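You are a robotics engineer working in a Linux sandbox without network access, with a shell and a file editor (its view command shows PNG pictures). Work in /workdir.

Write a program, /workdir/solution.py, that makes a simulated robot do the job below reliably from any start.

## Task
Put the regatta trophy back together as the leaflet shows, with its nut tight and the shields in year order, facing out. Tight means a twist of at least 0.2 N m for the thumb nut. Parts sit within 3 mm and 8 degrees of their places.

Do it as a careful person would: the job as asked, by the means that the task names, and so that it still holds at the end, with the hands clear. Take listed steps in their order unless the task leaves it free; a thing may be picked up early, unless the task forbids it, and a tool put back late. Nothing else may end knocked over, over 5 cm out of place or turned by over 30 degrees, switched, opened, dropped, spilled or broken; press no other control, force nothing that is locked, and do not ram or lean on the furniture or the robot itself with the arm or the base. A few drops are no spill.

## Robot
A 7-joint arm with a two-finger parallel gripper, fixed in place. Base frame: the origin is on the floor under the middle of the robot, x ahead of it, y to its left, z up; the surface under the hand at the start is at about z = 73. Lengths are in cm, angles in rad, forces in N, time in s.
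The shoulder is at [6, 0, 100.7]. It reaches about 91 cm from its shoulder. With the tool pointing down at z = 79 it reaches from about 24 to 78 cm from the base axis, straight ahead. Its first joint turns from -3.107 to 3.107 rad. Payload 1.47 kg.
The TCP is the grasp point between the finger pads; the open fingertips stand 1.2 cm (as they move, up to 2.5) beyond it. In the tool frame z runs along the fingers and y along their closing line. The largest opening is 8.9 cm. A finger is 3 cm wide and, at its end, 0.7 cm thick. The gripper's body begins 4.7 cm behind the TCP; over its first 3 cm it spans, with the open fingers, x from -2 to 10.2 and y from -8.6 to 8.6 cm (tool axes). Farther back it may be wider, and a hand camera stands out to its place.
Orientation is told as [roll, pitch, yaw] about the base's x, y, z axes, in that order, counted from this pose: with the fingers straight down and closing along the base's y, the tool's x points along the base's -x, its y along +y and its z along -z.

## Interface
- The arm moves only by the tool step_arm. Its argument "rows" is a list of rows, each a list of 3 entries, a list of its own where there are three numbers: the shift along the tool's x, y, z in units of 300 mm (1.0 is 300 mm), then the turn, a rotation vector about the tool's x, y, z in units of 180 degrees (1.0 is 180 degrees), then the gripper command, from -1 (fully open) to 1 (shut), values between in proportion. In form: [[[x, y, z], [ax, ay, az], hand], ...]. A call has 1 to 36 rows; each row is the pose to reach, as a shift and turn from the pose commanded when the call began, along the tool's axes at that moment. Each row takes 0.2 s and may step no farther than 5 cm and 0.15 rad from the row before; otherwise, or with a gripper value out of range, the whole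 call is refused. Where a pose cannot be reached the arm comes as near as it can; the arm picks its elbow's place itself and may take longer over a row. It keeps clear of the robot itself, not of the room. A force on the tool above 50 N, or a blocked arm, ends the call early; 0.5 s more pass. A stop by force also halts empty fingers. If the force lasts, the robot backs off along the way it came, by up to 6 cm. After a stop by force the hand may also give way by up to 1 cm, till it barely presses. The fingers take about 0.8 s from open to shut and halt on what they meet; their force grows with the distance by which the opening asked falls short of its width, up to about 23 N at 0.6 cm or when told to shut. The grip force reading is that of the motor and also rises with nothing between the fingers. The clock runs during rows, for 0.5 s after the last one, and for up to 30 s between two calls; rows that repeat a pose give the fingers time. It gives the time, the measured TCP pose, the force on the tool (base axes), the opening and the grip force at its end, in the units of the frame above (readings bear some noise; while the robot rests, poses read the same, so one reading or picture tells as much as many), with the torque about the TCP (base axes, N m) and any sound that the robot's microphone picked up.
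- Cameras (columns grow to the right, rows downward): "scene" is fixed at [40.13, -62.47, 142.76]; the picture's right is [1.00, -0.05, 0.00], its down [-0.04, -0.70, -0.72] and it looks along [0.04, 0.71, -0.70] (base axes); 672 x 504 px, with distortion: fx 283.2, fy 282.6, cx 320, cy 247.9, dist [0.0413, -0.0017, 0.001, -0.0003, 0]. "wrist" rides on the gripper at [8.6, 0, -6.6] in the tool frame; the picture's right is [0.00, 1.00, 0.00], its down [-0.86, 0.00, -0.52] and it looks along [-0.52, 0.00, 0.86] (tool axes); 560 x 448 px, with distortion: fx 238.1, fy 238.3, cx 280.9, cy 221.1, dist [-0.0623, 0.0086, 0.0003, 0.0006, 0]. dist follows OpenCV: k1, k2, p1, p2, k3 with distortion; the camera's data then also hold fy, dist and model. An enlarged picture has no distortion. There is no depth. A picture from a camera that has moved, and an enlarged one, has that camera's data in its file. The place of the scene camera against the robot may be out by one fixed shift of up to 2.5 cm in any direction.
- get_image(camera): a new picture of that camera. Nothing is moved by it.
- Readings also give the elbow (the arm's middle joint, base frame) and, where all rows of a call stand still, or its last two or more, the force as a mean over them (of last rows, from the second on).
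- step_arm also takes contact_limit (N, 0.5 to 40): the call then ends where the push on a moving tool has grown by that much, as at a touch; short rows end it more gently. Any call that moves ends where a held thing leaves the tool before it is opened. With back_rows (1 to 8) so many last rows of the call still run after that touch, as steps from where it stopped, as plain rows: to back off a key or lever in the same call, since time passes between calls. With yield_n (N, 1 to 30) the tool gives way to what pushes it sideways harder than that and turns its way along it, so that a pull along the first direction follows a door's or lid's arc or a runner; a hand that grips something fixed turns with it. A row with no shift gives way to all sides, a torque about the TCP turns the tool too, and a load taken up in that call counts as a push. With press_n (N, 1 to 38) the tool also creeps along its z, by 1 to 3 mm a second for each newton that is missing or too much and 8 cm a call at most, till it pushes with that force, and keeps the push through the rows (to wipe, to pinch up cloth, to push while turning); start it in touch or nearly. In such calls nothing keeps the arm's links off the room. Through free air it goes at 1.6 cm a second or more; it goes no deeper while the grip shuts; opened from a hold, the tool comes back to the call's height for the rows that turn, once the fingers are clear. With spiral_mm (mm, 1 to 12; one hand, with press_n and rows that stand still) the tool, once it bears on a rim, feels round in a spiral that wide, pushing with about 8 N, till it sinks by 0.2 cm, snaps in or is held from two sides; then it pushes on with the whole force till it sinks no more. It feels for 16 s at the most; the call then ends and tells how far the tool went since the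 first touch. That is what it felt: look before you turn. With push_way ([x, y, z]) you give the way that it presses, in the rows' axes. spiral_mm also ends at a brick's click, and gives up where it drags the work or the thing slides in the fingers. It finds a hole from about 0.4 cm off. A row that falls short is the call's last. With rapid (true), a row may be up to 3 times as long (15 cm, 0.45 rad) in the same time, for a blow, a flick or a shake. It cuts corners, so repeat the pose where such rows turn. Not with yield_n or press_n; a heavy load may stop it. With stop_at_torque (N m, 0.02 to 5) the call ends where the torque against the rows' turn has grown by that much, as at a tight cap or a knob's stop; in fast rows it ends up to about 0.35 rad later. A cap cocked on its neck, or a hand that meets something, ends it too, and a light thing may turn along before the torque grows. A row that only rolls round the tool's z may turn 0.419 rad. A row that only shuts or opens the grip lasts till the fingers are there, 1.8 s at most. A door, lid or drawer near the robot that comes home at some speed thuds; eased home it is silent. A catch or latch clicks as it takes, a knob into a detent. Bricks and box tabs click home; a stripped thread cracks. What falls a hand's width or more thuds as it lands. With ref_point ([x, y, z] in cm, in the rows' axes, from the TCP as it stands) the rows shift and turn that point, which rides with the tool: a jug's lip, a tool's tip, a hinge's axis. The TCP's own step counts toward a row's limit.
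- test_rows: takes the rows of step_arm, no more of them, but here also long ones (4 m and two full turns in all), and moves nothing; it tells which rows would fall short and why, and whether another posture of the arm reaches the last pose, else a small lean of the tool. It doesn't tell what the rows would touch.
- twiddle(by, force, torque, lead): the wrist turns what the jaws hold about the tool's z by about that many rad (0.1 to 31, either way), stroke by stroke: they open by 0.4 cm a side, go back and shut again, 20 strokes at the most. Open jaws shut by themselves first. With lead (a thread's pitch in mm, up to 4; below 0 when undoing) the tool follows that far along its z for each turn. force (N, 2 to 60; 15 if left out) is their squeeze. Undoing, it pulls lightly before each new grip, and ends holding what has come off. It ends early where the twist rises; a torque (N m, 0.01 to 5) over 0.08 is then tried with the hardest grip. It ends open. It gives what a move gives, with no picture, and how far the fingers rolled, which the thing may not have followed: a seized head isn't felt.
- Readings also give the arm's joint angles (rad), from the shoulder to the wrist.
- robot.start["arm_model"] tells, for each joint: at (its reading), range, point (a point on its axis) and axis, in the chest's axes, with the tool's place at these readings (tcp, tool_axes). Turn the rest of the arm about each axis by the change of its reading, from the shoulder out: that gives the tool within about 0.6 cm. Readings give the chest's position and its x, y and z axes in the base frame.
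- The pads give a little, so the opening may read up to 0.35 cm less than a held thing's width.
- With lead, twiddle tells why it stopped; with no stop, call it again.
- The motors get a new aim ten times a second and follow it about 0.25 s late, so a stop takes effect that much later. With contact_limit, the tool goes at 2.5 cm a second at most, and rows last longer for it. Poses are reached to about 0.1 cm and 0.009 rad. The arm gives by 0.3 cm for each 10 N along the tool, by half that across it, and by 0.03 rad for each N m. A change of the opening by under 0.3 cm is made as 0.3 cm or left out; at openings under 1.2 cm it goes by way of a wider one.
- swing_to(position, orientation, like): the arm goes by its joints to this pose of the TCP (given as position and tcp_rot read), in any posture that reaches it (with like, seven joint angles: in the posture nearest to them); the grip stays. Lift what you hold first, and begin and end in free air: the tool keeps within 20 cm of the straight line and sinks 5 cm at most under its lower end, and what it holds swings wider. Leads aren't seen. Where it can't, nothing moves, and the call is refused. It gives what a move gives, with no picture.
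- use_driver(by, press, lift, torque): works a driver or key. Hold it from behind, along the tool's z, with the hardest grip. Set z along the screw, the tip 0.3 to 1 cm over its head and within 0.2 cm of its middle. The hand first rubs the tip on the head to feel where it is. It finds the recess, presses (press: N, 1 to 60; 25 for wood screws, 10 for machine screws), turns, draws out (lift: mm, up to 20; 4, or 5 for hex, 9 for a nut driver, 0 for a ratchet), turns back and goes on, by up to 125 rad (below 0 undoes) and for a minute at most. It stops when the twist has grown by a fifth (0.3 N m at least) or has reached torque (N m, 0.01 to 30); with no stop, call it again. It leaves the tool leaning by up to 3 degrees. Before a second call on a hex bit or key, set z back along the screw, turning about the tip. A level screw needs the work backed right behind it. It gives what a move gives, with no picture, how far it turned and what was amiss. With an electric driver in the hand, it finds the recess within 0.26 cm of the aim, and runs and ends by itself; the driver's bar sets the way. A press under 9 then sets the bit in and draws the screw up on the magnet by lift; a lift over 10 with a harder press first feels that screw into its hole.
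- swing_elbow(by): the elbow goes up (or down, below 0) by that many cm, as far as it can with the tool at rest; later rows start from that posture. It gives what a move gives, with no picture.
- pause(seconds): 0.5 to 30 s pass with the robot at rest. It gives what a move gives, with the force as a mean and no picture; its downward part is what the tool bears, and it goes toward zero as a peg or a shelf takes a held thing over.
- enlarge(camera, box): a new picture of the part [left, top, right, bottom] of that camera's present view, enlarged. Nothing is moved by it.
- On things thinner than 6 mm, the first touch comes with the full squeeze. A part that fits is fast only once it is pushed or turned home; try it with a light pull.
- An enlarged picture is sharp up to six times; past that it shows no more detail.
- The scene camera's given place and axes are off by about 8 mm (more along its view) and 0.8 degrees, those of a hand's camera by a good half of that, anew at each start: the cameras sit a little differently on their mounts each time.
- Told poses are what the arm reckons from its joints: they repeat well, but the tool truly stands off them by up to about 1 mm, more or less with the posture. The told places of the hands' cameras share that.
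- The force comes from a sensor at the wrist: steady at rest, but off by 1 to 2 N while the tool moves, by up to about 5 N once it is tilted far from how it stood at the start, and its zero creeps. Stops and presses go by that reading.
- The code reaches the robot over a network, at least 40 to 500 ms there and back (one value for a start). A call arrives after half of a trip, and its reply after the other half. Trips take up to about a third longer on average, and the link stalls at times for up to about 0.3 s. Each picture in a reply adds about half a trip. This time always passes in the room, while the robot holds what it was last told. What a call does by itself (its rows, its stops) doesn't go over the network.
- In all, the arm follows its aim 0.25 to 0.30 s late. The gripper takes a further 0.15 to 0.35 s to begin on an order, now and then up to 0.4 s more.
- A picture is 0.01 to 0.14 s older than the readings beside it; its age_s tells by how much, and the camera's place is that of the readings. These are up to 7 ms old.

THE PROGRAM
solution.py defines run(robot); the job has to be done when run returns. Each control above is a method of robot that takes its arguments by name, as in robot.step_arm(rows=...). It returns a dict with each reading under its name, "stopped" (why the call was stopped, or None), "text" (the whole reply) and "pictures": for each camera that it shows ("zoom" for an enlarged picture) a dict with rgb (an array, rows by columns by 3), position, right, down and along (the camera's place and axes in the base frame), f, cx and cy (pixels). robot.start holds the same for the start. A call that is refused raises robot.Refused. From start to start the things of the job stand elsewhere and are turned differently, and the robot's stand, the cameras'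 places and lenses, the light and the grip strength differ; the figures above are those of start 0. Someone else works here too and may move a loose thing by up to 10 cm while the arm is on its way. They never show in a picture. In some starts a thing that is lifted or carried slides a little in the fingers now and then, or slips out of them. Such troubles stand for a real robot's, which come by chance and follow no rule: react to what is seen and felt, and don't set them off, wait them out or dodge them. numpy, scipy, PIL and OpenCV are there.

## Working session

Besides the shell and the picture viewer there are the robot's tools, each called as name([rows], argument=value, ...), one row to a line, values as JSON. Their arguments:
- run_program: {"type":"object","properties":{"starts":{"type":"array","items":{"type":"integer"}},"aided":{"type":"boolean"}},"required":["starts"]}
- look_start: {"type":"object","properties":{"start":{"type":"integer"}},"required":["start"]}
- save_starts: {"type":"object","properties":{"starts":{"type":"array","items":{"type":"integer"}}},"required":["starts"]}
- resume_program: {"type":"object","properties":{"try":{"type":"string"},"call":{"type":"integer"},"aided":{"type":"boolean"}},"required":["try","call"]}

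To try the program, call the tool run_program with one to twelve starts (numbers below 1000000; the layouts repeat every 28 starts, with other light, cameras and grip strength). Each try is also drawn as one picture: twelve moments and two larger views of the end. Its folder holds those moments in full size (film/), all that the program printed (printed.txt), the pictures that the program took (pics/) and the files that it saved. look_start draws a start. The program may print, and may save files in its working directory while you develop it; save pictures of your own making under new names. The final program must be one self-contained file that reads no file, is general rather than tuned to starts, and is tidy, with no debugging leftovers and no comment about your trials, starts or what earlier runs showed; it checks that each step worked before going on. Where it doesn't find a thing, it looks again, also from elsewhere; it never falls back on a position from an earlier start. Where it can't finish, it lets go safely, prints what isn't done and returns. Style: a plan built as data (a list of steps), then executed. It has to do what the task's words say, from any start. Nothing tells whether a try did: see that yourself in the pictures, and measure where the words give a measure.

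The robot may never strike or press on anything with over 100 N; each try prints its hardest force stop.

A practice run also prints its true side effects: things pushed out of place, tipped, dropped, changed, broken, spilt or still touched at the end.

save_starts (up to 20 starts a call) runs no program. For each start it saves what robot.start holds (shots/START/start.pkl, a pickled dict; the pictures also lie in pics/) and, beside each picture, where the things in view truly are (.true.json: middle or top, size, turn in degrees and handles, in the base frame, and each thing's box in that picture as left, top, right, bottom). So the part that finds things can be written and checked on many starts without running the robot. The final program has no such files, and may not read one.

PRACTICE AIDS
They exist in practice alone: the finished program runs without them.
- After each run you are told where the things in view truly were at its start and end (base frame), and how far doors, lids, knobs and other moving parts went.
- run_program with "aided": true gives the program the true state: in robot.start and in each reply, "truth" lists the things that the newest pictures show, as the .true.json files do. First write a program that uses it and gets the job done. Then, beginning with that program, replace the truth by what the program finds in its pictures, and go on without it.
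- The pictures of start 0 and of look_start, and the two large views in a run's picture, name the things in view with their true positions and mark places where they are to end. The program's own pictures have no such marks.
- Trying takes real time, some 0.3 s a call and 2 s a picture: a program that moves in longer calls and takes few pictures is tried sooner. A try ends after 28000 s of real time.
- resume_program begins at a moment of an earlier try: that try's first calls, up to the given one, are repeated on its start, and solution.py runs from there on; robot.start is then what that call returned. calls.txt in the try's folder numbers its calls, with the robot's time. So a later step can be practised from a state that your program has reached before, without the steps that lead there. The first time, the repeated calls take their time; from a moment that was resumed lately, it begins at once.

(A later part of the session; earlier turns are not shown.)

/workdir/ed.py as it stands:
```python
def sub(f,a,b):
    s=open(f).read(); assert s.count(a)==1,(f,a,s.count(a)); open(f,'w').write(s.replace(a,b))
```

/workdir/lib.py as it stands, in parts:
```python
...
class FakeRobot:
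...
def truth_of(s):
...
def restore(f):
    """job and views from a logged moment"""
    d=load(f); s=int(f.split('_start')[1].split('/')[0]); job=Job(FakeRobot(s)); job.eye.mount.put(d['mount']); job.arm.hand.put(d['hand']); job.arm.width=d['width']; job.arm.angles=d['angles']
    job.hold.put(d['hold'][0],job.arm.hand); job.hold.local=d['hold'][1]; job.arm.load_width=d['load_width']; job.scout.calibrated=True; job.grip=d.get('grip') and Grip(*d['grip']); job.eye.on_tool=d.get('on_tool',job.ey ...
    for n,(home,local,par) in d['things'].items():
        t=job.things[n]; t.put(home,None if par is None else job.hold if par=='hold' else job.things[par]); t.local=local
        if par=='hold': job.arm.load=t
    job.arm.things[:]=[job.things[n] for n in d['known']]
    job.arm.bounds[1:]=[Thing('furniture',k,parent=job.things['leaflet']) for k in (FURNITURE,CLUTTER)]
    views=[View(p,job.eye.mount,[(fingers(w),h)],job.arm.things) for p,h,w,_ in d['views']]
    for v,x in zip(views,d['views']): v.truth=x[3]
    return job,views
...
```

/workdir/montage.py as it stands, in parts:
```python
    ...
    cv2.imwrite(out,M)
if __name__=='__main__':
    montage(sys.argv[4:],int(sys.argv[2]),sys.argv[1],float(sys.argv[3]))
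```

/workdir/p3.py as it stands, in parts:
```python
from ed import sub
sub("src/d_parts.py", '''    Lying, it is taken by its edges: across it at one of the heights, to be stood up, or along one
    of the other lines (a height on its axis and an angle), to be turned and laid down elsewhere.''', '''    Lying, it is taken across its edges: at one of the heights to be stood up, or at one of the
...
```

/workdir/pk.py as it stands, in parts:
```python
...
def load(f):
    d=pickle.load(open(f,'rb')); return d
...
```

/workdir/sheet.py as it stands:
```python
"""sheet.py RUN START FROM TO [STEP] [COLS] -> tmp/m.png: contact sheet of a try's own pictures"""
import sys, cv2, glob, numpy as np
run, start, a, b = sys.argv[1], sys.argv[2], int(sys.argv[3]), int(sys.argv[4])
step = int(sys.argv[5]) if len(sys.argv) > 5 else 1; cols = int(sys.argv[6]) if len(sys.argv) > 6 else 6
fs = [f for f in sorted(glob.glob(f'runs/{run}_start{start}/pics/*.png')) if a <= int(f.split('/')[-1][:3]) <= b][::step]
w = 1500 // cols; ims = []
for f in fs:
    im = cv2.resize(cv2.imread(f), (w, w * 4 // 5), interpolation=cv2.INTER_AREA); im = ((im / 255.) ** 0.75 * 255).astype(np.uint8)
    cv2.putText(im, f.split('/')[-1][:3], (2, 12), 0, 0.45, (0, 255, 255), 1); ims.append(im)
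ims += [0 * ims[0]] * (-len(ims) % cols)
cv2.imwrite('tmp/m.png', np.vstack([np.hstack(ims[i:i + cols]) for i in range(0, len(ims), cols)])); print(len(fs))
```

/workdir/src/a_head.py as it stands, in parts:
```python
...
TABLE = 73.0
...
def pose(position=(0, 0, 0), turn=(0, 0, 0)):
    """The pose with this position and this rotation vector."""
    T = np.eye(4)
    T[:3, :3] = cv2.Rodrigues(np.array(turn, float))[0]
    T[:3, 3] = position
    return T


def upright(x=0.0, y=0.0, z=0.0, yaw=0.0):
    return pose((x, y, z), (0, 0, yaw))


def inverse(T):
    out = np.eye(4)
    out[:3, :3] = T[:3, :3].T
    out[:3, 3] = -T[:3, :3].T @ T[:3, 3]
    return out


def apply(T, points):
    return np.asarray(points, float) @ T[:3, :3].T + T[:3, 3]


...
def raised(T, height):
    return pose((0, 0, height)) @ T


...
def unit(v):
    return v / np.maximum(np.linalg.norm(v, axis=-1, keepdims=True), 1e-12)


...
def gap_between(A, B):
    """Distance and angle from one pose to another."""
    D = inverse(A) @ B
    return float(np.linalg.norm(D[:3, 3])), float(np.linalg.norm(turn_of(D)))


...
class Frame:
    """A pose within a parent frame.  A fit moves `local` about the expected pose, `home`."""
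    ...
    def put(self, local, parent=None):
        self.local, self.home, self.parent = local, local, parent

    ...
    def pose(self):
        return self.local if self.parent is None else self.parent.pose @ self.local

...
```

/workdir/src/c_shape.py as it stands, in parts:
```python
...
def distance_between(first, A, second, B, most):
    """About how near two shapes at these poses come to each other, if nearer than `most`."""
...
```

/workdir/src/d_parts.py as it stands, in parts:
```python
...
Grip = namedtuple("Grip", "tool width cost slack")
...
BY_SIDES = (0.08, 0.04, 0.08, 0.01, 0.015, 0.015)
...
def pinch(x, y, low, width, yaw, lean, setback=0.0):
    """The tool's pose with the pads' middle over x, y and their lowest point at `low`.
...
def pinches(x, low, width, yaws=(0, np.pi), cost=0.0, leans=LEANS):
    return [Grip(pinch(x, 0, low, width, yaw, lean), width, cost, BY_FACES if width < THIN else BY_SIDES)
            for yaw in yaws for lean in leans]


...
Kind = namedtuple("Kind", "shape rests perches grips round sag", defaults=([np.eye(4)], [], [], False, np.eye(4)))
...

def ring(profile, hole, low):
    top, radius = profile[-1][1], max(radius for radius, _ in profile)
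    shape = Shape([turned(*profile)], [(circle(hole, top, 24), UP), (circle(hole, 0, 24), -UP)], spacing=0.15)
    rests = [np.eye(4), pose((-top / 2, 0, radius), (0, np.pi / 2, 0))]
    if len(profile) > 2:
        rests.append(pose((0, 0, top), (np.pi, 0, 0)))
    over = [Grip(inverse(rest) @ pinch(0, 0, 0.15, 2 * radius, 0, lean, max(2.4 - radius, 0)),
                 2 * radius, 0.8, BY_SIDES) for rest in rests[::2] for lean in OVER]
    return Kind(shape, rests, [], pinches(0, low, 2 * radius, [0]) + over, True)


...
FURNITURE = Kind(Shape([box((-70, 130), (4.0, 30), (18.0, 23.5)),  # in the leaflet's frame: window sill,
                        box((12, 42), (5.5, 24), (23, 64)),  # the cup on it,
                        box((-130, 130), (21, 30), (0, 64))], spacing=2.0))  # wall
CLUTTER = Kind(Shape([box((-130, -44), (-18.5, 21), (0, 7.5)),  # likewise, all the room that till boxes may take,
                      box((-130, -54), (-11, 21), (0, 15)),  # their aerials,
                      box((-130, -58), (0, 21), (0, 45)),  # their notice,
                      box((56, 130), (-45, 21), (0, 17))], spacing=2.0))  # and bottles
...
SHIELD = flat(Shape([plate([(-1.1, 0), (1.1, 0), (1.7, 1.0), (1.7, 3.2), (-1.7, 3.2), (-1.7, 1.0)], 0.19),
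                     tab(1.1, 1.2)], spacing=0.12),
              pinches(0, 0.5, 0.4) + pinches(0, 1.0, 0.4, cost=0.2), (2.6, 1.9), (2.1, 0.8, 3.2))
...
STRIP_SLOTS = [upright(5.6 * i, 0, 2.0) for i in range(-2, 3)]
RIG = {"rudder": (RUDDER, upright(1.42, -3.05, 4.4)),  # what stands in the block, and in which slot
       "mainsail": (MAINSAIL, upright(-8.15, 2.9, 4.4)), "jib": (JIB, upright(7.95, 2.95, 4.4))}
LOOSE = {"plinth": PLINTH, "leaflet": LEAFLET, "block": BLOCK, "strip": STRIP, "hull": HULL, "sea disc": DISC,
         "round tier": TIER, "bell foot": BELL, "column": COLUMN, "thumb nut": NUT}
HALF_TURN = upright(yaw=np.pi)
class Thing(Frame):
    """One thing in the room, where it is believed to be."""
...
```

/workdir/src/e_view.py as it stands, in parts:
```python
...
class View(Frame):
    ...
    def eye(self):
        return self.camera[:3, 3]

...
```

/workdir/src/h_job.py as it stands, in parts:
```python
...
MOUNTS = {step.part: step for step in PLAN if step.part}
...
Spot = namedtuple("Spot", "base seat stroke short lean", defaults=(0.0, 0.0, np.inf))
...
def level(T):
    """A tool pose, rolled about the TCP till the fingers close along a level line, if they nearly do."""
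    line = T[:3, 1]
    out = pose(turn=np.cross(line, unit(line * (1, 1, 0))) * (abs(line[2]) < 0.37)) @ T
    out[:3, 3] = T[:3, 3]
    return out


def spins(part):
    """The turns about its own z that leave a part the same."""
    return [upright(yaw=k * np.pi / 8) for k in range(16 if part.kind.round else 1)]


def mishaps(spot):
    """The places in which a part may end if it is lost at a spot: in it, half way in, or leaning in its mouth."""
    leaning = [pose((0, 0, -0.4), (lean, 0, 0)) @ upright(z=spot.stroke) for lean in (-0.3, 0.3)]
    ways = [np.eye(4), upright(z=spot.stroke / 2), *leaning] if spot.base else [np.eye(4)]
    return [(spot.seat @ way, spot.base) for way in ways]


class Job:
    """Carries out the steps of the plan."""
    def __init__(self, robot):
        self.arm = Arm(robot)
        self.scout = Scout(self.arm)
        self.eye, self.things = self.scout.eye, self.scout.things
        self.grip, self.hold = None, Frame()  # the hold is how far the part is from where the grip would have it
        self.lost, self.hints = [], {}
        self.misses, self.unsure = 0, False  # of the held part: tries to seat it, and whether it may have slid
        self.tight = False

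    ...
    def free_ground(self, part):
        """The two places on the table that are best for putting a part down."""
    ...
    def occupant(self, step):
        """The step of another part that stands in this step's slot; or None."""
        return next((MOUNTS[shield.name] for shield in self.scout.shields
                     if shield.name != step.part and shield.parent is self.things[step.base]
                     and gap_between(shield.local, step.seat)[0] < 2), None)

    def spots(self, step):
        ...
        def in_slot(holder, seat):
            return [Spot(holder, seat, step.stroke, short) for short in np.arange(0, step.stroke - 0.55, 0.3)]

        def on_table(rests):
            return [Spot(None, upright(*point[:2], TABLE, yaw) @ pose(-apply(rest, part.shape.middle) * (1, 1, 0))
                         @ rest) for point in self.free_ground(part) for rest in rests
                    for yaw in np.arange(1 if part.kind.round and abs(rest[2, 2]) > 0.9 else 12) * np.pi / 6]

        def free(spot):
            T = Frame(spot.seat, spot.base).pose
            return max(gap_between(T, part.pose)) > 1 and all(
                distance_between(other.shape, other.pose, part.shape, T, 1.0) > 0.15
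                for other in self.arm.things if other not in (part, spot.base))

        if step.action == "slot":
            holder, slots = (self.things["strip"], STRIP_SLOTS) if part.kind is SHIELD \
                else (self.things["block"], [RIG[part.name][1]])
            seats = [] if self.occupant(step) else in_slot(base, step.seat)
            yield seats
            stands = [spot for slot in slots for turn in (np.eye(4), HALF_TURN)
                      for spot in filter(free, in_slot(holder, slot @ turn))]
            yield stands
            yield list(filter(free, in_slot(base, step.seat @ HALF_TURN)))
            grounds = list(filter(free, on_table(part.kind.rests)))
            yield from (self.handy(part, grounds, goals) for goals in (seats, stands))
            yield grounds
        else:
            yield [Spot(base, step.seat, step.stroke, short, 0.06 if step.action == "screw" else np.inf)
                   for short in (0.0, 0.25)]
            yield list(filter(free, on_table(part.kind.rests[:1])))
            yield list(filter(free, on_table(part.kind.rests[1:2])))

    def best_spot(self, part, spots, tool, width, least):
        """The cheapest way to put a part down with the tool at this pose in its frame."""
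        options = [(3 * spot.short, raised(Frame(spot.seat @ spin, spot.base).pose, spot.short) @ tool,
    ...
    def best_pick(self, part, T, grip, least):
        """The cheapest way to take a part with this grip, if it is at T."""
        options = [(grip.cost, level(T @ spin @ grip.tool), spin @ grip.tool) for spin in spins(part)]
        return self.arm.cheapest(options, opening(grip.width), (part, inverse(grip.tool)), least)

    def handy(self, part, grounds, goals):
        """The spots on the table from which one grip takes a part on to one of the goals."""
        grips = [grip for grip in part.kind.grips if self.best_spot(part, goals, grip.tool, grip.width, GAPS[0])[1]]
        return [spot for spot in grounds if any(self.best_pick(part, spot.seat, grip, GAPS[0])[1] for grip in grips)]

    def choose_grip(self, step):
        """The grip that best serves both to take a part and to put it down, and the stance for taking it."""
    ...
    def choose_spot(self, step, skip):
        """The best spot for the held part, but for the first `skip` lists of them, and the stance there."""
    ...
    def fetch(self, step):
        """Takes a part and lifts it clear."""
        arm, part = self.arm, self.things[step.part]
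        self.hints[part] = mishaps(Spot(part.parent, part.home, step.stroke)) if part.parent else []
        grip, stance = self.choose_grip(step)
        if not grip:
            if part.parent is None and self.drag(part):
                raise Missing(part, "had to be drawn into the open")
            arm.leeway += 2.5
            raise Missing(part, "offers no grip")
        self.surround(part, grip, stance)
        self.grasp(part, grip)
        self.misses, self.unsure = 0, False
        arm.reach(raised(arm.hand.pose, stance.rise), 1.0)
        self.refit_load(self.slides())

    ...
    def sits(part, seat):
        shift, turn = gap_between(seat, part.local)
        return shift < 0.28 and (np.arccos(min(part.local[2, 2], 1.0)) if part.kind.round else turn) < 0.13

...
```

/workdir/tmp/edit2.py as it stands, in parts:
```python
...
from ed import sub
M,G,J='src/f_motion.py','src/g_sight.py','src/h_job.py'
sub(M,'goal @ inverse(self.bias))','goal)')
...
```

View /workdir/tmp/m.png

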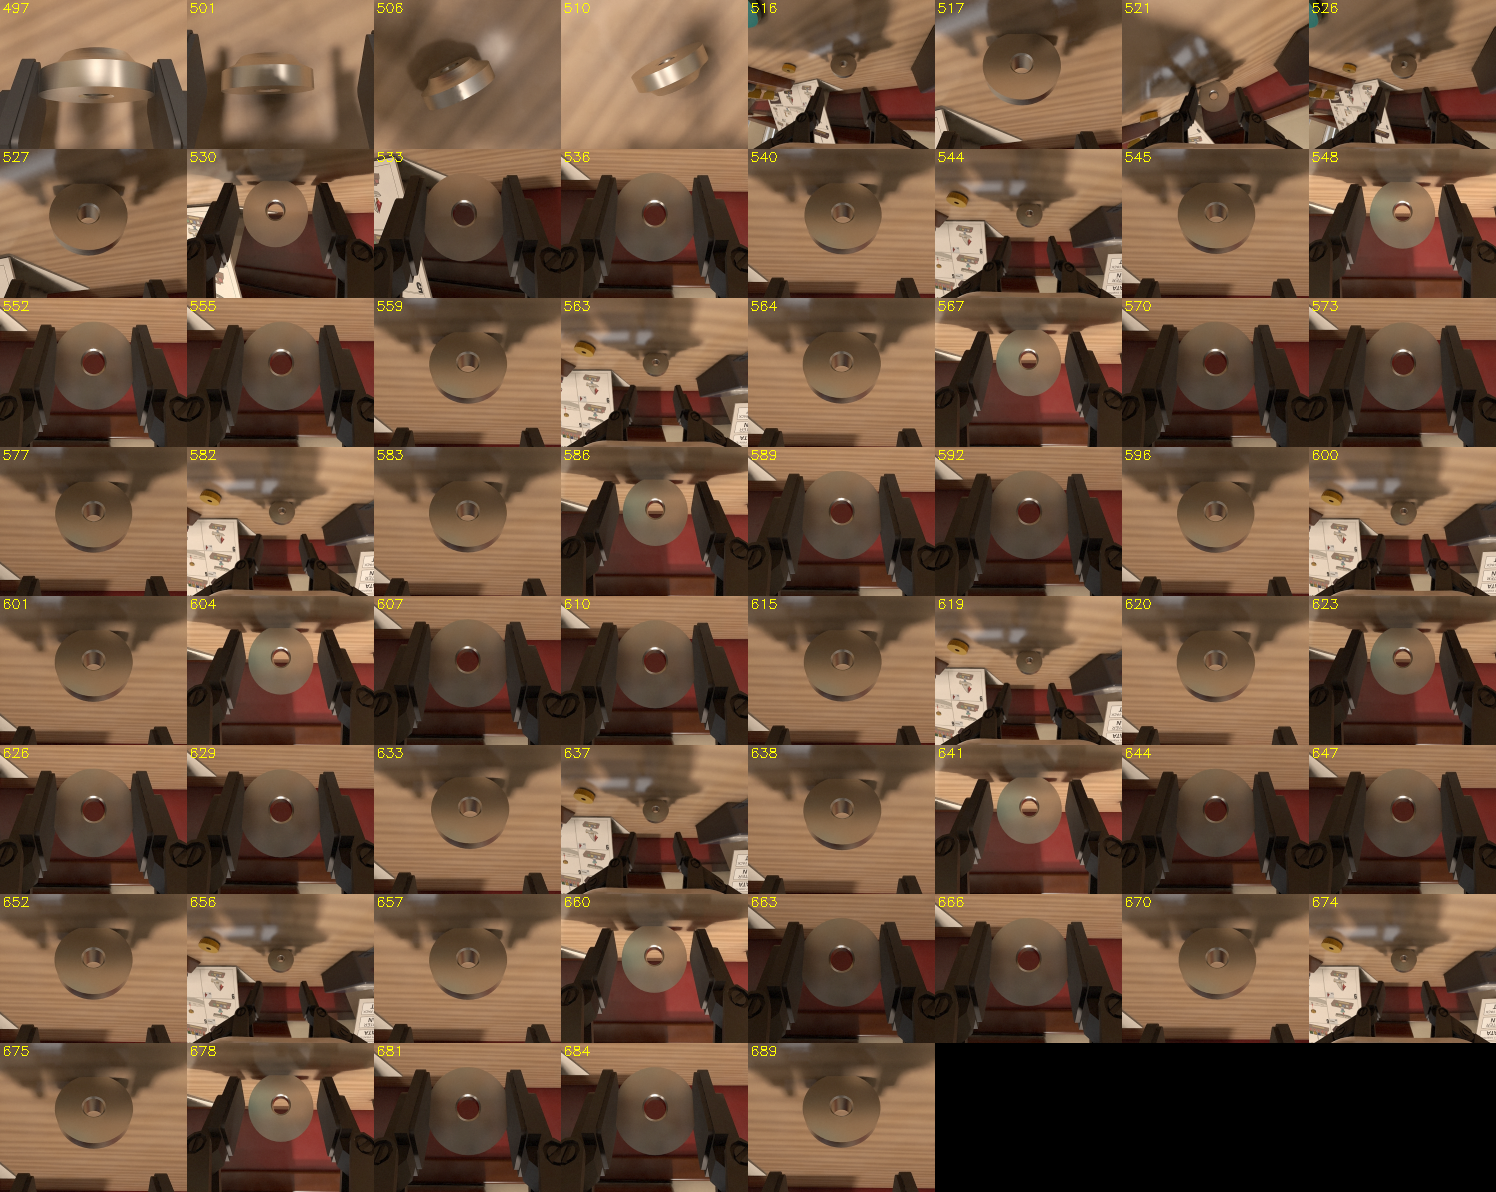

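```bash
cd /workdir; for n in 501 516 517 521 526 530 533 540 544 548; do cat runs/031_start219/pics/${n}_*.json | cut -c1-150; echo " $n"; done; cat src/e_view.py | sed -n 1,225p
```

```text
{"position": [57.45, 41.37, 92.84], "right": [-0.504, -0.8637, -0.0005], "down": [-0.7898, 0.4611, -0.4043], "along": [0.3494, -0.2033, -0.9146], "f":
 501
{"position": [48.68, 46.56, 82.59], "right": [0.4747, 0.8801, 0.0102], "down": [0.3565, -0.2029, 0.912], "along": [0.8047, -0.4293, -0.41], "f": 238.1
 516
{"position": [48.68, 46.56, 82.59], "right": [0.4747, 0.8801, 0.0102], "down": [0.3565, -0.2029, 0.912], "along": [0.8047, -0.4293, -0.41], "f": 707.2
 517
{"position": [48.48, 46.51, 77.2], "right": [0.4362, 0.8145, 0.3823], "down": [0.1906, -0.4989, 0.8454], "along": [0.8794, -0.2959, -0.3729], "f": 238
 521
{"position": [48.69, 46.73, 82.49], "right": [0.471, 0.8821, 0.0017], "down": [0.3577, -0.1927, 0.9137], "along": [0.8064, -0.4298, -0.4063], "f": 238
 526
{"position": [48.68, 46.88, 76.49], "right": [0.4724, 0.8814, 0.0022], "down": [0.3507, -0.1902, 0.917], "along": [0.8086, -0.4325, -0.399], "f": 488.
 530
{"position": [48.67, 46.88, 82.43], "right": [0.4723, 0.8814, 0.001], "down": [0.3515, -0.1895, 0.9168], "along": [0.8083, -0.4327, -0.3994], "f": 630
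 533
{"position": [46.7, 40.03, 82.38], "right": [-0.0035, 1.0, 0.0027], "down": [0.393, -0.0011, 0.9195], "along": [0.9195, 0.0044, -0.393], "f": 705.3, "
 540
{"position": [46.96, 40.09, 82.47], "right": [-0.0037, 1.0, -0.0021], "down": [0.4039, 0.0035, 0.9148], "along": [0.9148, 0.0026, -0.4039], "f": 238.1
 544
{"position": [46.87, 40.04, 76.56], "right": [-0.0033, 1.0, -0.001], "down": [0.4031, 0.0023, 0.9152], "along": [0.9152, 0.0026, -0.4031], "f": 489.7,
 548
# ---------------------------------------------------------------- pictures

EDGE = 0.03  # the slope of log brightness, per pixel, that half counts as an edge


class View(Frame):
    """A picture and its camera.  `mount` is how the camera truly sits against its told pose."""

    def __init__(self, picture, mount, hand=(), things=()):
        told = np.eye(4)
        axes = np.array([picture["right"], picture["down"], picture["along"]]).T
        told[:3, :3], told[:3, 3] = Rotation.from_matrix(axes).as_matrix(), picture["position"]
        super().__init__(told)
        self.mount, self.hand, self.things = mount, hand, things
        self.rgb = np.ascontiguousarray(picture["rgb"])
        self.tone = cv2.GaussianBlur(np.log(self.rgb.astype(np.float32) + 25), (0, 0), 0.8)
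        self.size = np.array(self.rgb.shape[1::-1])
        self.focal = np.array([picture["f"], picture.get("fy", picture["f"])])
        self.centre = np.array([picture["cx"], picture["cy"]])
        self.dist = picture.get("dist")

    @property
    def camera(self):
        return self.local @ self.mount.local

    @property
    def eye(self):
        return self.camera[:3, 3]

    def project(self, points, camera=None):
        q = apply(inverse(self.camera if camera is None else camera), points)
        flat = q[..., :2] / np.maximum(q[..., 2:], 0.3 * np.abs(q[..., :2]).max(-1, keepdims=True) + 1e-6)
        if self.dist is not None:
            r2 = (flat ** 2).sum(-1, keepdims=True)
            flat = flat * (1 + self.dist[0] * r2 + self.dist[1] * r2 ** 2)
        return flat * self.focal + self.centre

    def shows(self, points, own=None):
        """Which of these points are in the picture with nothing known before them."""
        pixels = self.project(points)
        free = ((pixels >= 3) & (pixels <= self.size - 4)).all(1)
        screens = [(shape, T, -0.05 if own and own.held else 0.12) for shape, T in self.hand]
        screens += [(thing.shape, thing.pose, -0.02) for thing in self.things if thing is not own]
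        for shape, T, margin in screens:
            back = inverse(T)
            free[free] = ~shape.hides(apply(back, points[free]), apply(back, self.eye), margin)
        return free

    def open_part(self, skipped):
        """A mask of the picture without the hand and the known things, but for those skipped."""
        mask = np.ones(self.rgb.shape[:2], np.float32)
        screens = list(self.hand) + [(thing.shape, thing.pose) for thing in self.things if thing not in skipped]
        for shape, T in screens:
            for corners in shape.corners:
                rim = cv2.convexHull(self.project(apply(T, corners)).round().astype(np.int32))
                cv2.fillConvexPoly(mask, rim, 0.0)
        return cv2.erode(mask, np.ones((5, 5)), borderValue=0)

    def pixel_size(self, point):
        return float(np.linalg.norm(point - self.eye) / self.focal[0])

    @staticmethod
    def read(image, pixels):
        pixels = pixels.astype(np.float32)
        return cv2.remap(image, pixels[..., 0], pixels[..., 1], cv2.INTER_LINEAR,
                         borderMode=cv2.BORDER_REPLICATE)

    def tones(self, thing, points):
        """The log colours at those of a thing's points that show."""
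        points = apply(thing.pose, points)
        points = points[self.shows(points)]
        if not len(points):
            return np.zeros((0, 3))
        return np.log(self.read(self.rgb, self.project(points)[None])[0] + 5.0)

    def hue(self, thing, points):
        """The hue at a thing's points; None if too few show."""
        tones = self.tones(thing, points)
        return np.median(tones[:, ::2] - tones[:, 1:2], axis=0) if len(tones) > len(points) / 3 else None

    def face(self, shield):
        """Of the shield's side that shows: how strongly it is lettered, its sign along y, and its hue; or None."""
        sight = unit(apply(inverse(shield.pose), self.eye) - shield.shape.middle)
        side = np.sign(sight[1])
        rows = np.array([[(x, 0.2 * side, z) for x in np.linspace(-1.1, 1.1, 31)] for z in np.arange(1.1, 3, 0.15)])
        hue, lines = self.hue(shield, np.vstack(rows[:3])), [self.tones(shield, row) for row in rows[2:]]
        ripples = sorted(detrend(line[:, :2].mean(1)).std() for line in lines if len(line) > 24)
        return (ripples[-3], side, hue) if abs(sight[1]) > 0.2 and len(ripples) > 7 and hue is not None else None

    def outline(self, thing):
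        """The thing's edge points that show, their weights, pixels and normals in the picture."""
        shape, T = thing.shape, thing.pose
        index = shape.seen_from(apply(inverse(T), self.eye))
        index = index[self.shows(apply(T, shape.points[index]), thing)]
        points = apply(T, shape.points[index])
        pixels = self.project(points)
        along = self.project(points + 0.01 * shape.along[index] @ T[:3, :3].T) - pixels
        length = np.minimum(np.linalg.norm(along, axis=1) * shape.lengths[index] / 0.01, 8.0)
        return points, length / 4, pixels, unit(along)[:, ::-1] * (1, -1)

    def edges_near(self, pixels, normals, reach):
        """For each pixel, how far along its normal the likeliest edge lies, and how clear it is."""
        offsets = np.arange(-int(2 * reach) - 2, int(2 * reach) + 2.1, 0.5)
        sideways = normals[:, ::-1] * (1, -1)
        line = pixels[:, None] + offsets[None, :, None] * normals[:, None]
        profile = sum(self.read(self.tone, line + s * sideways[:, None]) for s in (-2, 0, 2)) / 3
        slope = np.linalg.norm(profile[:, 4:] - profile[:, :-4], axis=2) / 2
        offsets = offsets[3:-3]
        before, here, after = slope[:, :-2], slope[:, 1:-1], slope[:, 2:]
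        strength = here ** 2 / (here ** 2 + EDGE ** 2)
        merit = ((here >= before) & (here > after)) * strength * here ** 0.25 \
            * np.exp(-0.5 * (offsets / reach) ** 2)
        rows, best = np.arange(len(pixels)), merit.argmax(1)
        a, b, c = before[rows, best], here[rows, best], after[rows, best]
        fine = 0.25 * (a - c) / np.minimum(a - 2 * b + c, -1e-9)
        return offsets[best] + np.clip(fine, -0.25, 0.25), strength[rows, best] * (merit[rows, best] > 0)

    def support(self, thing, across=False):
        """The share of the thing's visible edges that the picture bears out; or of those that run across it."""
        points, weight, pixels, normals = self.outline(thing)
        if len(points) < 6:
            return 0.0
        if across:
            weight = weight * normals[:, 1] ** 4
        reach = max(1.2, 0.05 / self.pixel_size(points.mean(0)))
        offset, clear = self.edges_near(pixels, normals, reach)
        return float((weight * clear * np.exp(-0.5 * (offset / reach) ** 2)).sum() / (weight.sum() + 0.1 + 2 * across))


def support(views, things):
    """The mean support for these things, by how much of them each view shows."""
    pairs = [(view.support(thing), view.outline(thing)[1].sum() ** 0.5) for view in views for thing in things]
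    shares, weights = np.array(pairs).reshape(-1, 2).T
    return float(shares @ weights / (weights.sum() + 0.3))


def fit(sights, slack, reaches=(0.4, 0.25, 0.15, 0.08, 0.05, 0.05)):
    """Moves frames so that the things' edges fall on the edges in the pictures.

    sights lists (view, thing) pairs.  slack gives, for each frame that may move, how far it is
    likely to be from its home along and about its three axes.
    """
    frames = list(slack)
    stiffness = np.concatenate([1 / np.square(slack[frame]) for frame in frames])
    for distance in reaches:
        strays = [inverse(frame.home) @ frame.local for frame in frames]
        normal = np.diag(stiffness)
        pull = -stiffness * np.concatenate([np.r_[D[:3, 3], turn_of(D)] for D in strays])
        for view, thing in sights:
            points, weight, pixels, normals = view.outline(thing)
            if len(points) < 4:
                continue
            reach = max(1.5, distance / view.pixel_size(points.mean(0)))
            offset, clear = view.edges_near(pixels, normals, reach)
            weight = weight * clear / (1 + (offset / reach) ** 2) ** 2 / (4 + reach ** 2 / 4)
            slope = np.stack([((view.project(points + nudge) - pixels) * normals).sum(1)
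                              for nudge in 1e-3 * np.eye(3)], axis=1) / 1e-3
            movers = [(frame, frame.pose, 1) for frame in thing.chain]
            movers += [(view, view.local, -1), (view.mount, view.camera, -1)]
            J = np.zeros((len(points), len(stiffness)))
            for frame, T, sign in movers:
                if frame in slack:
                    axes, k = T[:3, :3] @ strays[frames.index(frame)][:3, :3].T, 6 * frames.index(frame)
                    J[:, k:k + 6] = sign * np.c_[slope @ axes, np.cross(points - T[:3, 3], slope) @ axes]
            normal += J.T @ (J * weight[:, None])
            pull += J.T @ (weight * offset)
        for frame, D, step in zip(frames, strays, np.linalg.solve(normal, pull).reshape(-1, 6)):
            frame.local = frame.home @ pose(D[:3, 3] + step[:3], step[3:]) @ pose(turn=turn_of(D))


def scan(views, group, ground, span, spins, count, floor=None):
    """The likeliest places on level ground for a group of things, by their edges as seen from above.

    The things have to be put as if they stood on the origin.  `ground` is the pose of the middle
    of the area to search, `span` its half length and half width, and `floor` the thing whose top it
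    is, if any.  Gives ground poses.
    """
    above, rows = 1000.0 * UP, []
    for thing in group:
        shape, T = thing.shape, thing.pose
        index = shape.seen_from(apply(inverse(T), above))
        rows.append(np.c_[apply(T, shape.points[index]), shape.along[index] @ T[:2, :3].T, shape.lengths[index]])
    rows = np.vstack(rows)
    rows = rows[rows[:, 2] > -0.1]
    length = np.cumsum(rows[:, 5] * np.hypot(rows[:, 3], rows[:, 4]))
    rows = rows[np.searchsorted(length, (np.arange(100) + 0.5) * length[-1] / 100)]
    spots, ways = rows[:, 0] + 1j * rows[:, 1], np.angle(rows[:, 3] + 1j * rows[:, 4])
    radius = np.abs(spots).max()
    cell = float(np.clip(radius / 30, 0.2, 0.6))
    levels = np.round(rows[:, 2] / cell / 2) * cell * 2
    border = int(radius / cell) + 2
    across, down = (np.array(span) / cell).astype(int)
    x, y = np.meshgrid(np.arange(-across - border, across + border + 1), np.arange(-down - border, down + border + 1))
    plane = apply(ground, cell * np.stack([x, y, 0 * x], axis=-1))

    sums = {level: np.zeros(x.shape, np.complex64) for level in set(levels)}
    counts = {level: np.full(x.shape, 0.3, np.float32) for level in set(levels)}
    for view in views:
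        blur = 0.4 * cell / view.pixel_size(np.r_[view.eye[:2], TABLE])
        picture = np.dstack([cv2.GaussianBlur(view.tone, (0, 0), blur), view.open_part(group + [floor])])
        for level in sums:
            flat_view = view.read(picture, view.project(plane + level * UP))
            slopes = [cv2.Sobel(flat_view[..., :3], -1, i, 1 - i, scale=0.125) for i in (1, 0)]
            doubled = ((slopes[0] + 1j * slopes[1]) ** 2).sum(2)
            sums[level] += flat_view[..., 3] * doubled / (np.abs(doubled) + (2 * EDGE) ** 2)
            counts[level] += flat_view[..., 3]
    fields = {level: sums[level] / counts[level] for level in sums}

    peaks = []
    for yaw in np.linspace(0, 2 * np.pi, int(4 * radius / cell) if spins else 1, endpoint=False):
        score = np.zeros((2 * down + 1, 2 * across + 1), np.float32)
        for spot, way, level in zip(spots * np.exp(1j * yaw) / cell, ways + yaw, levels):
            i, j = border + round(spot.imag), border + round(spot.real)
            score -= (fields[level][i:i + 2 * down + 1, j:j + 2 * across + 1] * complex(np.exp(-2j * way))).real
        i, j = np.nonzero(score == cv2.dilate(score, np.ones((7, 7))))
        peaks += [(score[i[k], j[k]], upright(cell * (j[k] - across), cell * (i[k] - down), 0, yaw))
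                  for k in np.argsort(-score[i, j])[:count]]
    places = []
    for _, T in sorted(peaks, key=lambda peak: -peak[0]):
        if all(shift > 6 * cell or turn > 0.4 for shift, turn in (gap_between(T, other) for other in places)):
            places.append(T)
        if len(places) == count:
            break
    return [ground @ T for T in places]
```

```bash
cd /workdir; ls runs/031_start221/pics | grep png | tail -62 | tr '\n' ' ' | sed 's/_zoom.png//g; s/_wrist.png/w/g'; python sheet.py 031 221 690 870 1 8
```

```text
638 642w 643 646 649 653 657 658 668 673 674w 675 678 681 687 690 691 697 701 702w 703 706 709 713 716 717 723 726 727 733 739 742 743 748 758 761 762 767 776 779 780 785 794 797 798 803 813 817 818w 819 822 825 832 835 836 842 845 846 852 859 862 866 47
```

View /workdir/tmp/m.png

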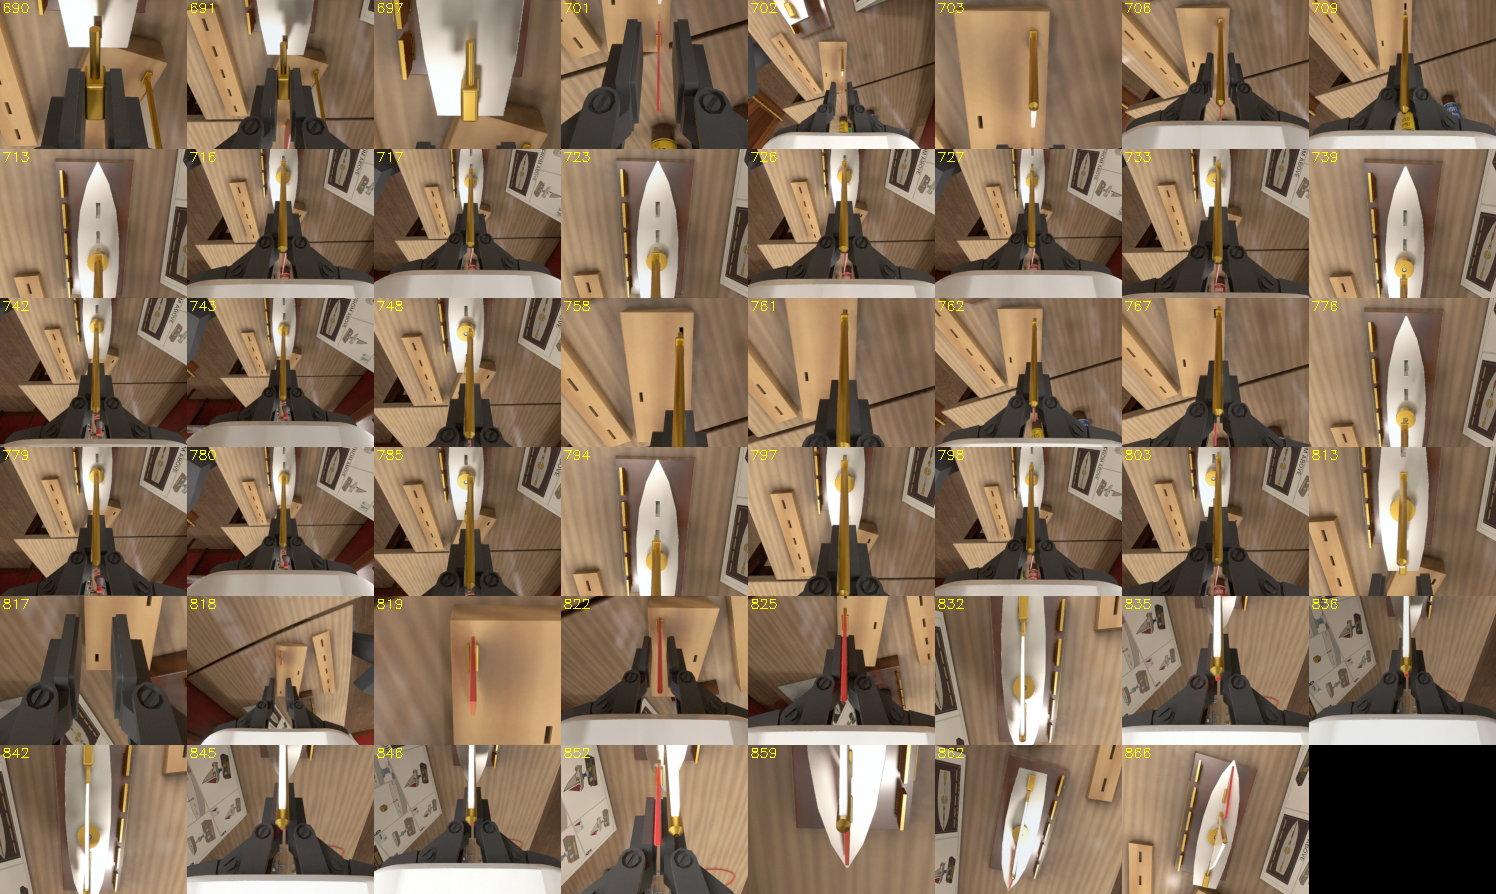

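```bash
cd /workdir; python - <<'EOF'
from ed import sub
f='src/h_job.py'
sub(f,'''    """A tool pose, rolled about the TCP till the fingers close along a level line, if they nearly do."""
    line = T[:3, 1]
    out = pose(turn=np.cross(line, unit(line * (1, 1, 0))) * (abs(line[2]) < 0.37)) @ T
''','''    """A tool pose, rolled about the TCP till the fingers close along a level line."""
    line = T[:3, 1]
    out = pose(turn=np.cross(line, unit(line * (1, 1, 0)))) @ T
''')
sub(f,'''        options = [(grip.cost, level(T @ spin @ grip.tool), spin @ grip.tool) for spin in spins(part)]
''','''        tools = [(abs((T @ spin @ grip.tool)[2, 1]), spin @ grip.tool) for spin in spins(part)]
        options = [(grip.cost + slope, level(T @ tool), tool) for slope, tool in tools if slope < 0.37]
''')
sub(f,'''        def on_table(rests):
            return [Spot(None, upright(*point[:2], TABLE, yaw) @ pose(-apply(rest, part.shape.middle) * (1, 1, 0))
                         @ rest) for point in self.free_ground(part) for rest in rests
                    for yaw in np.arange(1 if part.kind.round and abs(rest[2, 2]) > 0.9 else 12) * np.pi / 6]

        def free(spot):
            T = Frame(spot.seat, spot.base).pose
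            return max(gap_between(T, part.pose)) > 1 and all(
                distance_between(other.shape, other.pose, part.shape, T, 1.0) > 0.15
                for other in self.arm.things if other not in (part, spot.base))

        if step.action == "slot":
            holder, slots = (self.things["strip"], STRIP_SLOTS) if part.kind is SHIELD \\
                else (self.things["block"], [RIG[part.name][1]])
            seats = [] if self.occupant(step) else in_slot(base, step.seat)
            yield seats
            stands = [spot for slot in slots for turn in (np.eye(4), HALF_TURN)
                      for spot in filter(free, in_slot(holder, slot @ turn))]
            yield stands
            yield list(filter(free, in_slot(base, step.seat @ HALF_TURN)))
            grounds = list(filter(free, on_table(part.kind.rests)))
            yield from (self.handy(part, grounds, goals) for goals in (seats, stands))
            yield grounds
        else:
            yield [Spot(base, step.seat, step.stroke, short, 0.06 if step.action == "screw" else np.inf)
                   for short in (0.0, 0.25)]
            yield list(filter(free, on_table(part.kind.rests[:1])))
            yield list(filter(free, on_table(part.kind.rests[1:2])))
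''','''        def on_table(rests):
            return [Spot(None, upright(*point[:2], TABLE, yaw) @ pose(-apply(rest, part.shape.middle) * (1, 1, 0))
                         @ rest) for point in self.free_ground(part) for rest in rests
                    for yaw in np.arange(1 if part.kind.round and abs(rest[2, 2]) > 0.9 else 12) * np.pi / 6]

        def free(spot):
            T, before = Frame(spot.seat, spot.base).pose, part.pose if spot.base else self.origin
            return all(max(gap_between(T @ spin, before)) > 1 for spin in spins(part)) and all(
                distance_between(other.shape, other.pose, part.shape, T, 1.0) > 0.15
                for other in self.arm.things if other not in (part, spot.base))

        if step.action == "slot":
            holder, slots = (self.things["strip"], STRIP_SLOTS) if part.kind is SHIELD \\
                else (self.things["block"], [RIG[part.name][1]])
            seats = [] if self.occupant(step) else in_slot(base, step.seat)
            yield seats
            stands = [spot for slot in slots for turn in (np.eye(4), HALF_TURN)
                      for spot in filter(free, in_slot(holder, slot @ turn))]
            yield stands
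            yield list(filter(free, in_slot(base, step.seat @ HALF_TURN)))
            grounds = list(filter(free, on_table(part.kind.rests)))
        else:
            seats = [Spot(base, step.seat, step.stroke, short, 0.06 if step.action == "screw" else np.inf)
                     for short in (0.0, 0.25)]
            yield seats
            stands = list(filter(free, on_table(part.kind.rests[:1])))
            yield stands
            grounds = list(filter(free, on_table(part.kind.rests[1:2])))
        yield from (self.handy(part, grounds, goals) for goals in (seats, stands))
        yield grounds
''')
sub(f,'''        self.lost, self.hints = [], {}
''','''        self.lost, self.hints = [], {}
        self.origin = np.eye(4)  # where the part in hand was taken from
''')
sub(f,'''        self.hints[part] = mishaps(Spot(part.parent, part.home, step.stroke)) if part.parent else []
''','''        self.hints[part] = mishaps(Spot(part.parent, part.home, step.stroke)) if part.parent else []
        self.origin = part.pose
''')
EOF
cat > chain.py <<'EOF'
"""chain.py PART_FILTER SEED_PARITY: geometry-only play of the regrip chain from random landings"""
from lib import *
rng = np.random.default_rng(int(sys.argv[2]))
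names = [n for n in MOUNTS if any(k in n for k in sys.argv[1].split(','))]
def world(s, upto):
    tr, _ = truth_of(s); job = Job(FakeRobot(s)); job.scout.calibrated = True
    for n in LOOSE:
        if n not in tr: return None
        job.things[n].put(tr[n])
    job.arm.things[:] = list(job.things.values())
    job.arm.bounds[1:] = [Thing('furniture', k, parent=job.things['leaflet']) for k in (FURNITURE, CLUTTER)]
    for n, st in MOUNTS.items():
        if n == upto: break
        job.things[n].put(st.seat @ job.things[n].kind.sag, job.things[st.base])
    return job
def play(job, step):
    part, arm, story = job.things[step.part], job.arm, []
    for k in range(6):
        job.origin = part.pose
        grip, stance = job.choose_grip(step)
        if not grip: return story + ['NOGRIP']
        arm.hand.put(stance.tool); arm.width = grip.width; job.hold.put(np.eye(4), arm.hand); part.put(inverse(grip.tool), job.hold); arm.load = part; job.grip = grip
        arm.hand.put(raised(stance.tool, stance.rise))
        try: spot, st2 = job.choose_spot(step, 0)
        except Trouble: return story + ['NOSPOT']
        arm.load = None; part.put(spot.seat, spot.base)
        story.append(f"w{grip.width}>{spot.base.name if spot.base else 'up%.0f' % spot.seat[2,2]}")
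        if spot.base is job.things[step.base] and job.sits(part, step.seat): return story + ['OK']
    return story + ['LOOP']
if __name__ == "__main__":
  for s in range(int(sys.argv[2]) % 2, 28, 2):
    name = names[rng.integers(len(names))]; job = world(s, name)
    if job is None: continue
    part, step = job.things[name], MOUNTS[name]; a, b = part.middle, job.things['plinth'].middle
    for _ in range(200):
        rest = part.kind.rests[rng.integers(part.kind.round, len(part.kind.rests))]
        p = a + rng.random() * (b - a) + rng.normal(0, 4, 3)
        T = upright(*p[:2], TABLE, rng.random() * 6.28) @ pose(-apply(rest, part.shape.middle) * (1, 1, 0)) @ rest
        if all(distance_between(o.shape, o.pose, part.shape, T, 1.0) > 0.1 for o in job.arm.things if o is not part): break
    part.put(T); t = time.process_time()
    print(s, name, 'up%.0f' % T[2, 2], ' '.join(play(job, step)), round(time.process_time() - t), flush=True)
EOF
(OMP_NUM_THREADS=1 timeout 550 python chain.py tier,bell,disc,nut,column 0 > tmp/c0.txt 2>&1 & OMP_NUM_THREADS=1 timeout 550 python chain.py tier,bell,disc,nut 1 > tmp/c1.txt 2>&1; wait); cat tmp/c0.txt tmp/c1.txt | cut -c1-120
```

```text
2 sea disc up-1 w5.0>up0 w5.0>plinth OK 17
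8 sea disc up0 w5.0>up0 w5.0>plinth OK 13
10 column up0 NOGRIP 14
12 thumb nut up-1 w2.7>up0 w2.7>up1 w2.7>plinth OK 22
14 column up0 NOGRIP 14
24 round tier up-1 w5.8>up0 w5.8>plinth OK 16
1 bell foot up-1 w4.6>up0 w4.6>plinth OK 22
7 thumb nut up0 w2.7>up1 w2.7>plinth OK 7
9 sea disc up0 w5.0>plinth OK 2
11 sea disc up0 NOGRIP 13
13 round tier up0 w5.8>up0 w5.8>plinth OK 15
15 sea disc up0 NOGRIP 14
19 bell foot up-1 w4.6>up0 w4.6>plinth OK 19
23 bell foot up0 NOGRIP 14
27 thumb nut up-1 w2.7>up0 w2.7>up1 w2.7>plinth OK 22
```

```bash
cd /workdir; python - <<'EOF'
from ed import sub
sub('src/d_parts.py','''def ring(profile, hole, low):
    top, radius''','''def ring(profile, hole, low):
    """A round part with a hole.  It is turned over by way of its rim, and on its rim it can be set aside."""
    top, radius''')
sub('src/d_parts.py','''    return Kind(shape, rests, [], pinches(0, low, 2 * radius, [0]) + over, True)
''','''    aside = [Grip(inverse(rests[1]) @ pinch(0, 0, max(radius - 1.6, 0.3), width, yaw + half, 0.0), width, 1.1, BY_SIDES)
             for width, yaw in ((2 * radius, 0), (top, np.pi / 2)) for half in (0, np.pi)]
    return Kind(shape, rests, [], pinches(0, low, 2 * radius, [0]) + over + aside, True)
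''')
sub('chain.py','''    tr, _ = truth_of(s); job = Job(FakeRobot(s)); job.scout.calibrated = True
    for n in LOOSE:
        if n not in tr: return None
        job.things[n].put(tr[n])
''','''    tr = WORLDS.get(s); job = Job(FakeRobot(s)); job.scout.calibrated = True
    if tr is None: return None
    for n in LOOSE: job.things[n].put(tr[n])
''')
sub('chain.py','''def world(s, upto):''','''WORLDS = load('tmp/worlds.pkl')
def world(s, upto):''')
EOF
python - <<'EOF'
import glob, pickle
W={}
for d in sorted(glob.glob('/workdir/runs/0[1-3]*_start*')):
    if int(d.split('/')[-1][:3])<17: continue
    fs=sorted(glob.glob(d+'/*_conf_strip.pkl'))
    if not fs: continue
    st=pickle.load(open(fs[0],'rb'))
    if len(st['known'])>=18: W[int(d.split('_start')[1])%28]={n:v[1] for n,v in st['things'].items()}
print(sorted(W)); pickle.dump(W,open('/workdir/tmp/worlds.pkl','wb'))
EOF
(OMP_NUM_THREADS=1 timeout 550 python chain.py tier,bell,disc,nut,column 0 > tmp/c0.txt 2>&1 & OMP_NUM_THREADS=1 timeout 550 python chain.py tier,bell,disc,nut,column 1 > tmp/c1.txt 2>&1; wait); cat tmp/c0.txt tmp/c1.txt | cut -c1-120
```

```text
[0, 1, 2, 3, 4, 5, 6, 7, 8, 9, 10, 11, 12, 13, 14, 15, 16, 17, 18, 19, 20, 21, 22, 23, 24, 25, 26, 27]
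0 thumb nut up-1 w2.7>up0 w2.7>up1 w2.7>plinth OK 21
2 column up0 w2.6>up0 w2.6>plinth OK 19
4 sea disc up0 w5.0>plinth OK 2
6 column up0 w2.6>plinth OK 2
8 round tier up-1 w5.8>up0 w5.8>plinth OK 11
10 round tier up-1 w5.8>up0 w5.8>plinth OK 15
12 thumb nut up0 w1.4>up0 w2.7>up1 w2.7>plinth OK 20
14 thumb nut up-1 w2.7>up0 w2.7>up1 w2.7>plinth OK 22
16 sea disc up0 w5.0>plinth OK 2
18 thumb nut up-1 w2.7>up0 w2.7>up1 w2.7>plinth OK 23
20 bell foot up0 w4.6>plinth OK 4
22 thumb nut up0 w2.7>up1 w2.7>plinth OK 7
24 column up0 w2.6>plinth OK 4
26 round tier up-1 w5.8>up0 w5.8>plinth OK 22
1 column up0 w2.6>plinth OK 2
3 column up0 w2.6>plinth OK 2
5 round tier up-1 w5.8>up0 w1.8>up0 w5.8>plinth OK 34
7 bell foot up-1 w4.6>up0 w4.6>plinth OK 23
9 thumb nut up-1 w2.7>up0 w2.7>up1 w2.7>plinth OK 25
11 thumb nut up0 w2.7>up1 w2.7>plinth OK 7
13 sea disc up0 w1.2>up0 w5.0>plinth OK 15
15 sea disc up0 w5.0>plinth OK 3
17 column up0 w2.6>plinth OK 2
19 sea disc up-1 w5.0>up0 w5.0>plinth OK 17
21 round tier up0 w1.8>up0 w5.8>plinth OK 13
23 thumb nut up-1 w2.7>up0 w2.7>up1 w2.7>plinth OK 22
25 column up0 w2.6>up0 w2.6>plinth OK 19
27 sea disc up-1 w5.0>up0 w5.0>plinth OK 17
```

```bash
cd /workdir; (OMP_NUM_THREADS=1 timeout 570 python chain.py shield,rudder 0 > tmp/c0.txt 2>&1 & OMP_NUM_THREADS=1 timeout 570 python chain.py mainsail,jib 1 > tmp/c1.txt 2>&1; wait); cat tmp/c0.txt tmp/c1.txt | cut -c1-120; cat dev_drop.py dev_rig.py | cut -c1-220
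```

```text
0 rudder up0 w4.7>hull OK 1
2 rudder up0 NOGRIP 11
4 rudder up0 NOGRIP 12
6 yellow shield up-0 w3.4>strip w0.4>plinth OK 3
8 rudder up0 NOGRIP 13
10 green shield up-0 NOGRIP 8
12 red shield up-0 w3.4>up-0 w3.4>strip w0.4>plinth OK 23
14 white shield up-0 NOGRIP 6
16 blue shield up-0 NOGRIP 7
18 white shield up-0 w3.3>up-0 w3.4>strip w0.4>plinth OK 17
20 yellow shield up-0 w3.4>up-0 w3.4>strip w0.4>plinth OK 25
22 rudder up0 w1.6>up0 w4.7>block w1.0>hull OK 26
24 yellow shield up-0 w3.4>up-0 w3.4>strip w0.4>plinth OK 23
26 white shield up-0 w3.4>up-0 w3.4>strip w0.4>plinth OK 23
1 mainsail up-0 w1.4>up-0 w8.4>hull OK 11
3 mainsail up-0 NOGRIP 6
5 jib up-0 NOGRIP 8
7 jib up-0 NOGRIP 7
9 mainsail up-0 w1.4>up-0 w6.2>block w0.3>hull OK 26
11 jib up-0 w5.9>up-0 w4.4>block w0.3>hull OK 17
13 mainsail up-0 w6.8>up-0 w6.3>block w0.3>hull OK 24
15 mainsail up-0 NOGRIP 8
17 jib up-0 w5.9>up-0 w4.4>block w0.3>hull OK 23
19 mainsail up-0 w6.8>up-0 w6.3>block w0.3>hull OK 24
21 jib up-0 w5.9>up-0 w4.4>block w0.3>hull OK 16
23 mainsail up-0 w1.4>up-0 w6.3>hull OK 8
25 jib up-0 w4.4>block w0.3>hull OK 3
27 mainsail up-0 NOGRIP 7


# ---- stress: parts are dropped on the way
import zlib
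DROP = dict(parts=list(ENAMELS), upto=8, done=set())
plain_deliver, plain_carry = Job.deliver, Job.carry_out
def dropping_deliver(job, skip):
    arm, part = job.arm, job.arm.load
    if part.name not in DROP["parts"] or part.name in DROP["done"]: return plain_deliver(job, skip)
    DROP["done"].add(part.name); step = MOUNTS[part.name]
    rng = DROP.setdefault("rng", np.random.default_rng(zlib.crc32(str(job.things["plinth"].pose[:2, 3].round()).encode()) + DROP.get("seed", 0)))
    goal = (job.things[step.base].pose @ step.seat)[:3, 3]
    for k in range(80):
        p = part.middle + (goal - part.middle) * rng.uniform(0.2, 0.9) + rng.normal(0, 2.0, 3)
        gap = min(job.things[n].shape.distance(apply(inverse(job.things[n].pose), [(*p[:2], TABLE + 0.5)]), 9) for n in ("plinth", "strip", "block", "hull"))
        if k < 40 and not -1 < gap < 2.0 + 0.2 * part.shape.radius: continue
        T = upright(*p[:2], 0, rng.uniform(-1.5, 1.5)) @ pose(-part.middle * (1, 1, 0)) @ arm.hand.pose
        if job.eye.go(raised(T, TABLE + rng.uniform(7, 10) - part.corners[:, 2].min())): break
    else: return plain_deliver(job, skip)
    job.hints[part] += mishaps(Spot(job.things[step.base], step.seat, step.stroke))
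    arm.load = None; part.put(part.pose); arm.set_jaws(opening(arm.load_width))
    print("  ## dropped", part.name, part.middle.round(1))
    raise Missing(part, "has slipped out of the fingers")
def going_on(job, step):
    if PLAN.index(step) >= DROP["upto"] or step.action == "proofread" and DROP.get("failed"): return
    try: plain_carry(job, step)
    except Defeat as defeat:
        print("  ## GAVE UP", defeat); job.let_go(); job.lost.clear(); DROP["failed"] = True
        if step.part: job.things[step.part].put(upright(0, -80, TABLE))
Job.deliver, Job.carry_out = dropping_deliver, going_on


# ---- stress: the rig is dropped on its way to the plinth, and has to get back into its block
DROP["parts"] = list(RIG)
def clean_run(robot):
    job = Job(robot)
    plain_carry(job, PLAN[0])
    for name in ("rudder", "jib", "mainsail"):
        real = MOUNTS[name]; step = real._replace(base="block", seat=RIG[name][1]); part = job.things[name]
        try:
            MOUNTS[name] = step
            job.fetch(step)
            MOUNTS[name] = real._replace(base="plinth", seat=upright())
            job.deliver(0)
        except Trouble as trouble:
            print(trouble, "; trying again"); job.lost += [part] * isinstance(trouble, Missing); job.arm.retreat()
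        MOUNTS[name] = step; job.hints[part] = []
        try: plain_carry(job, step); print("  ## OK", name)
        except Defeat as defeat:
            print("  ## GAVE UP", defeat); job.let_go(); job.lost.clear()
DEVOPT.clear()
```

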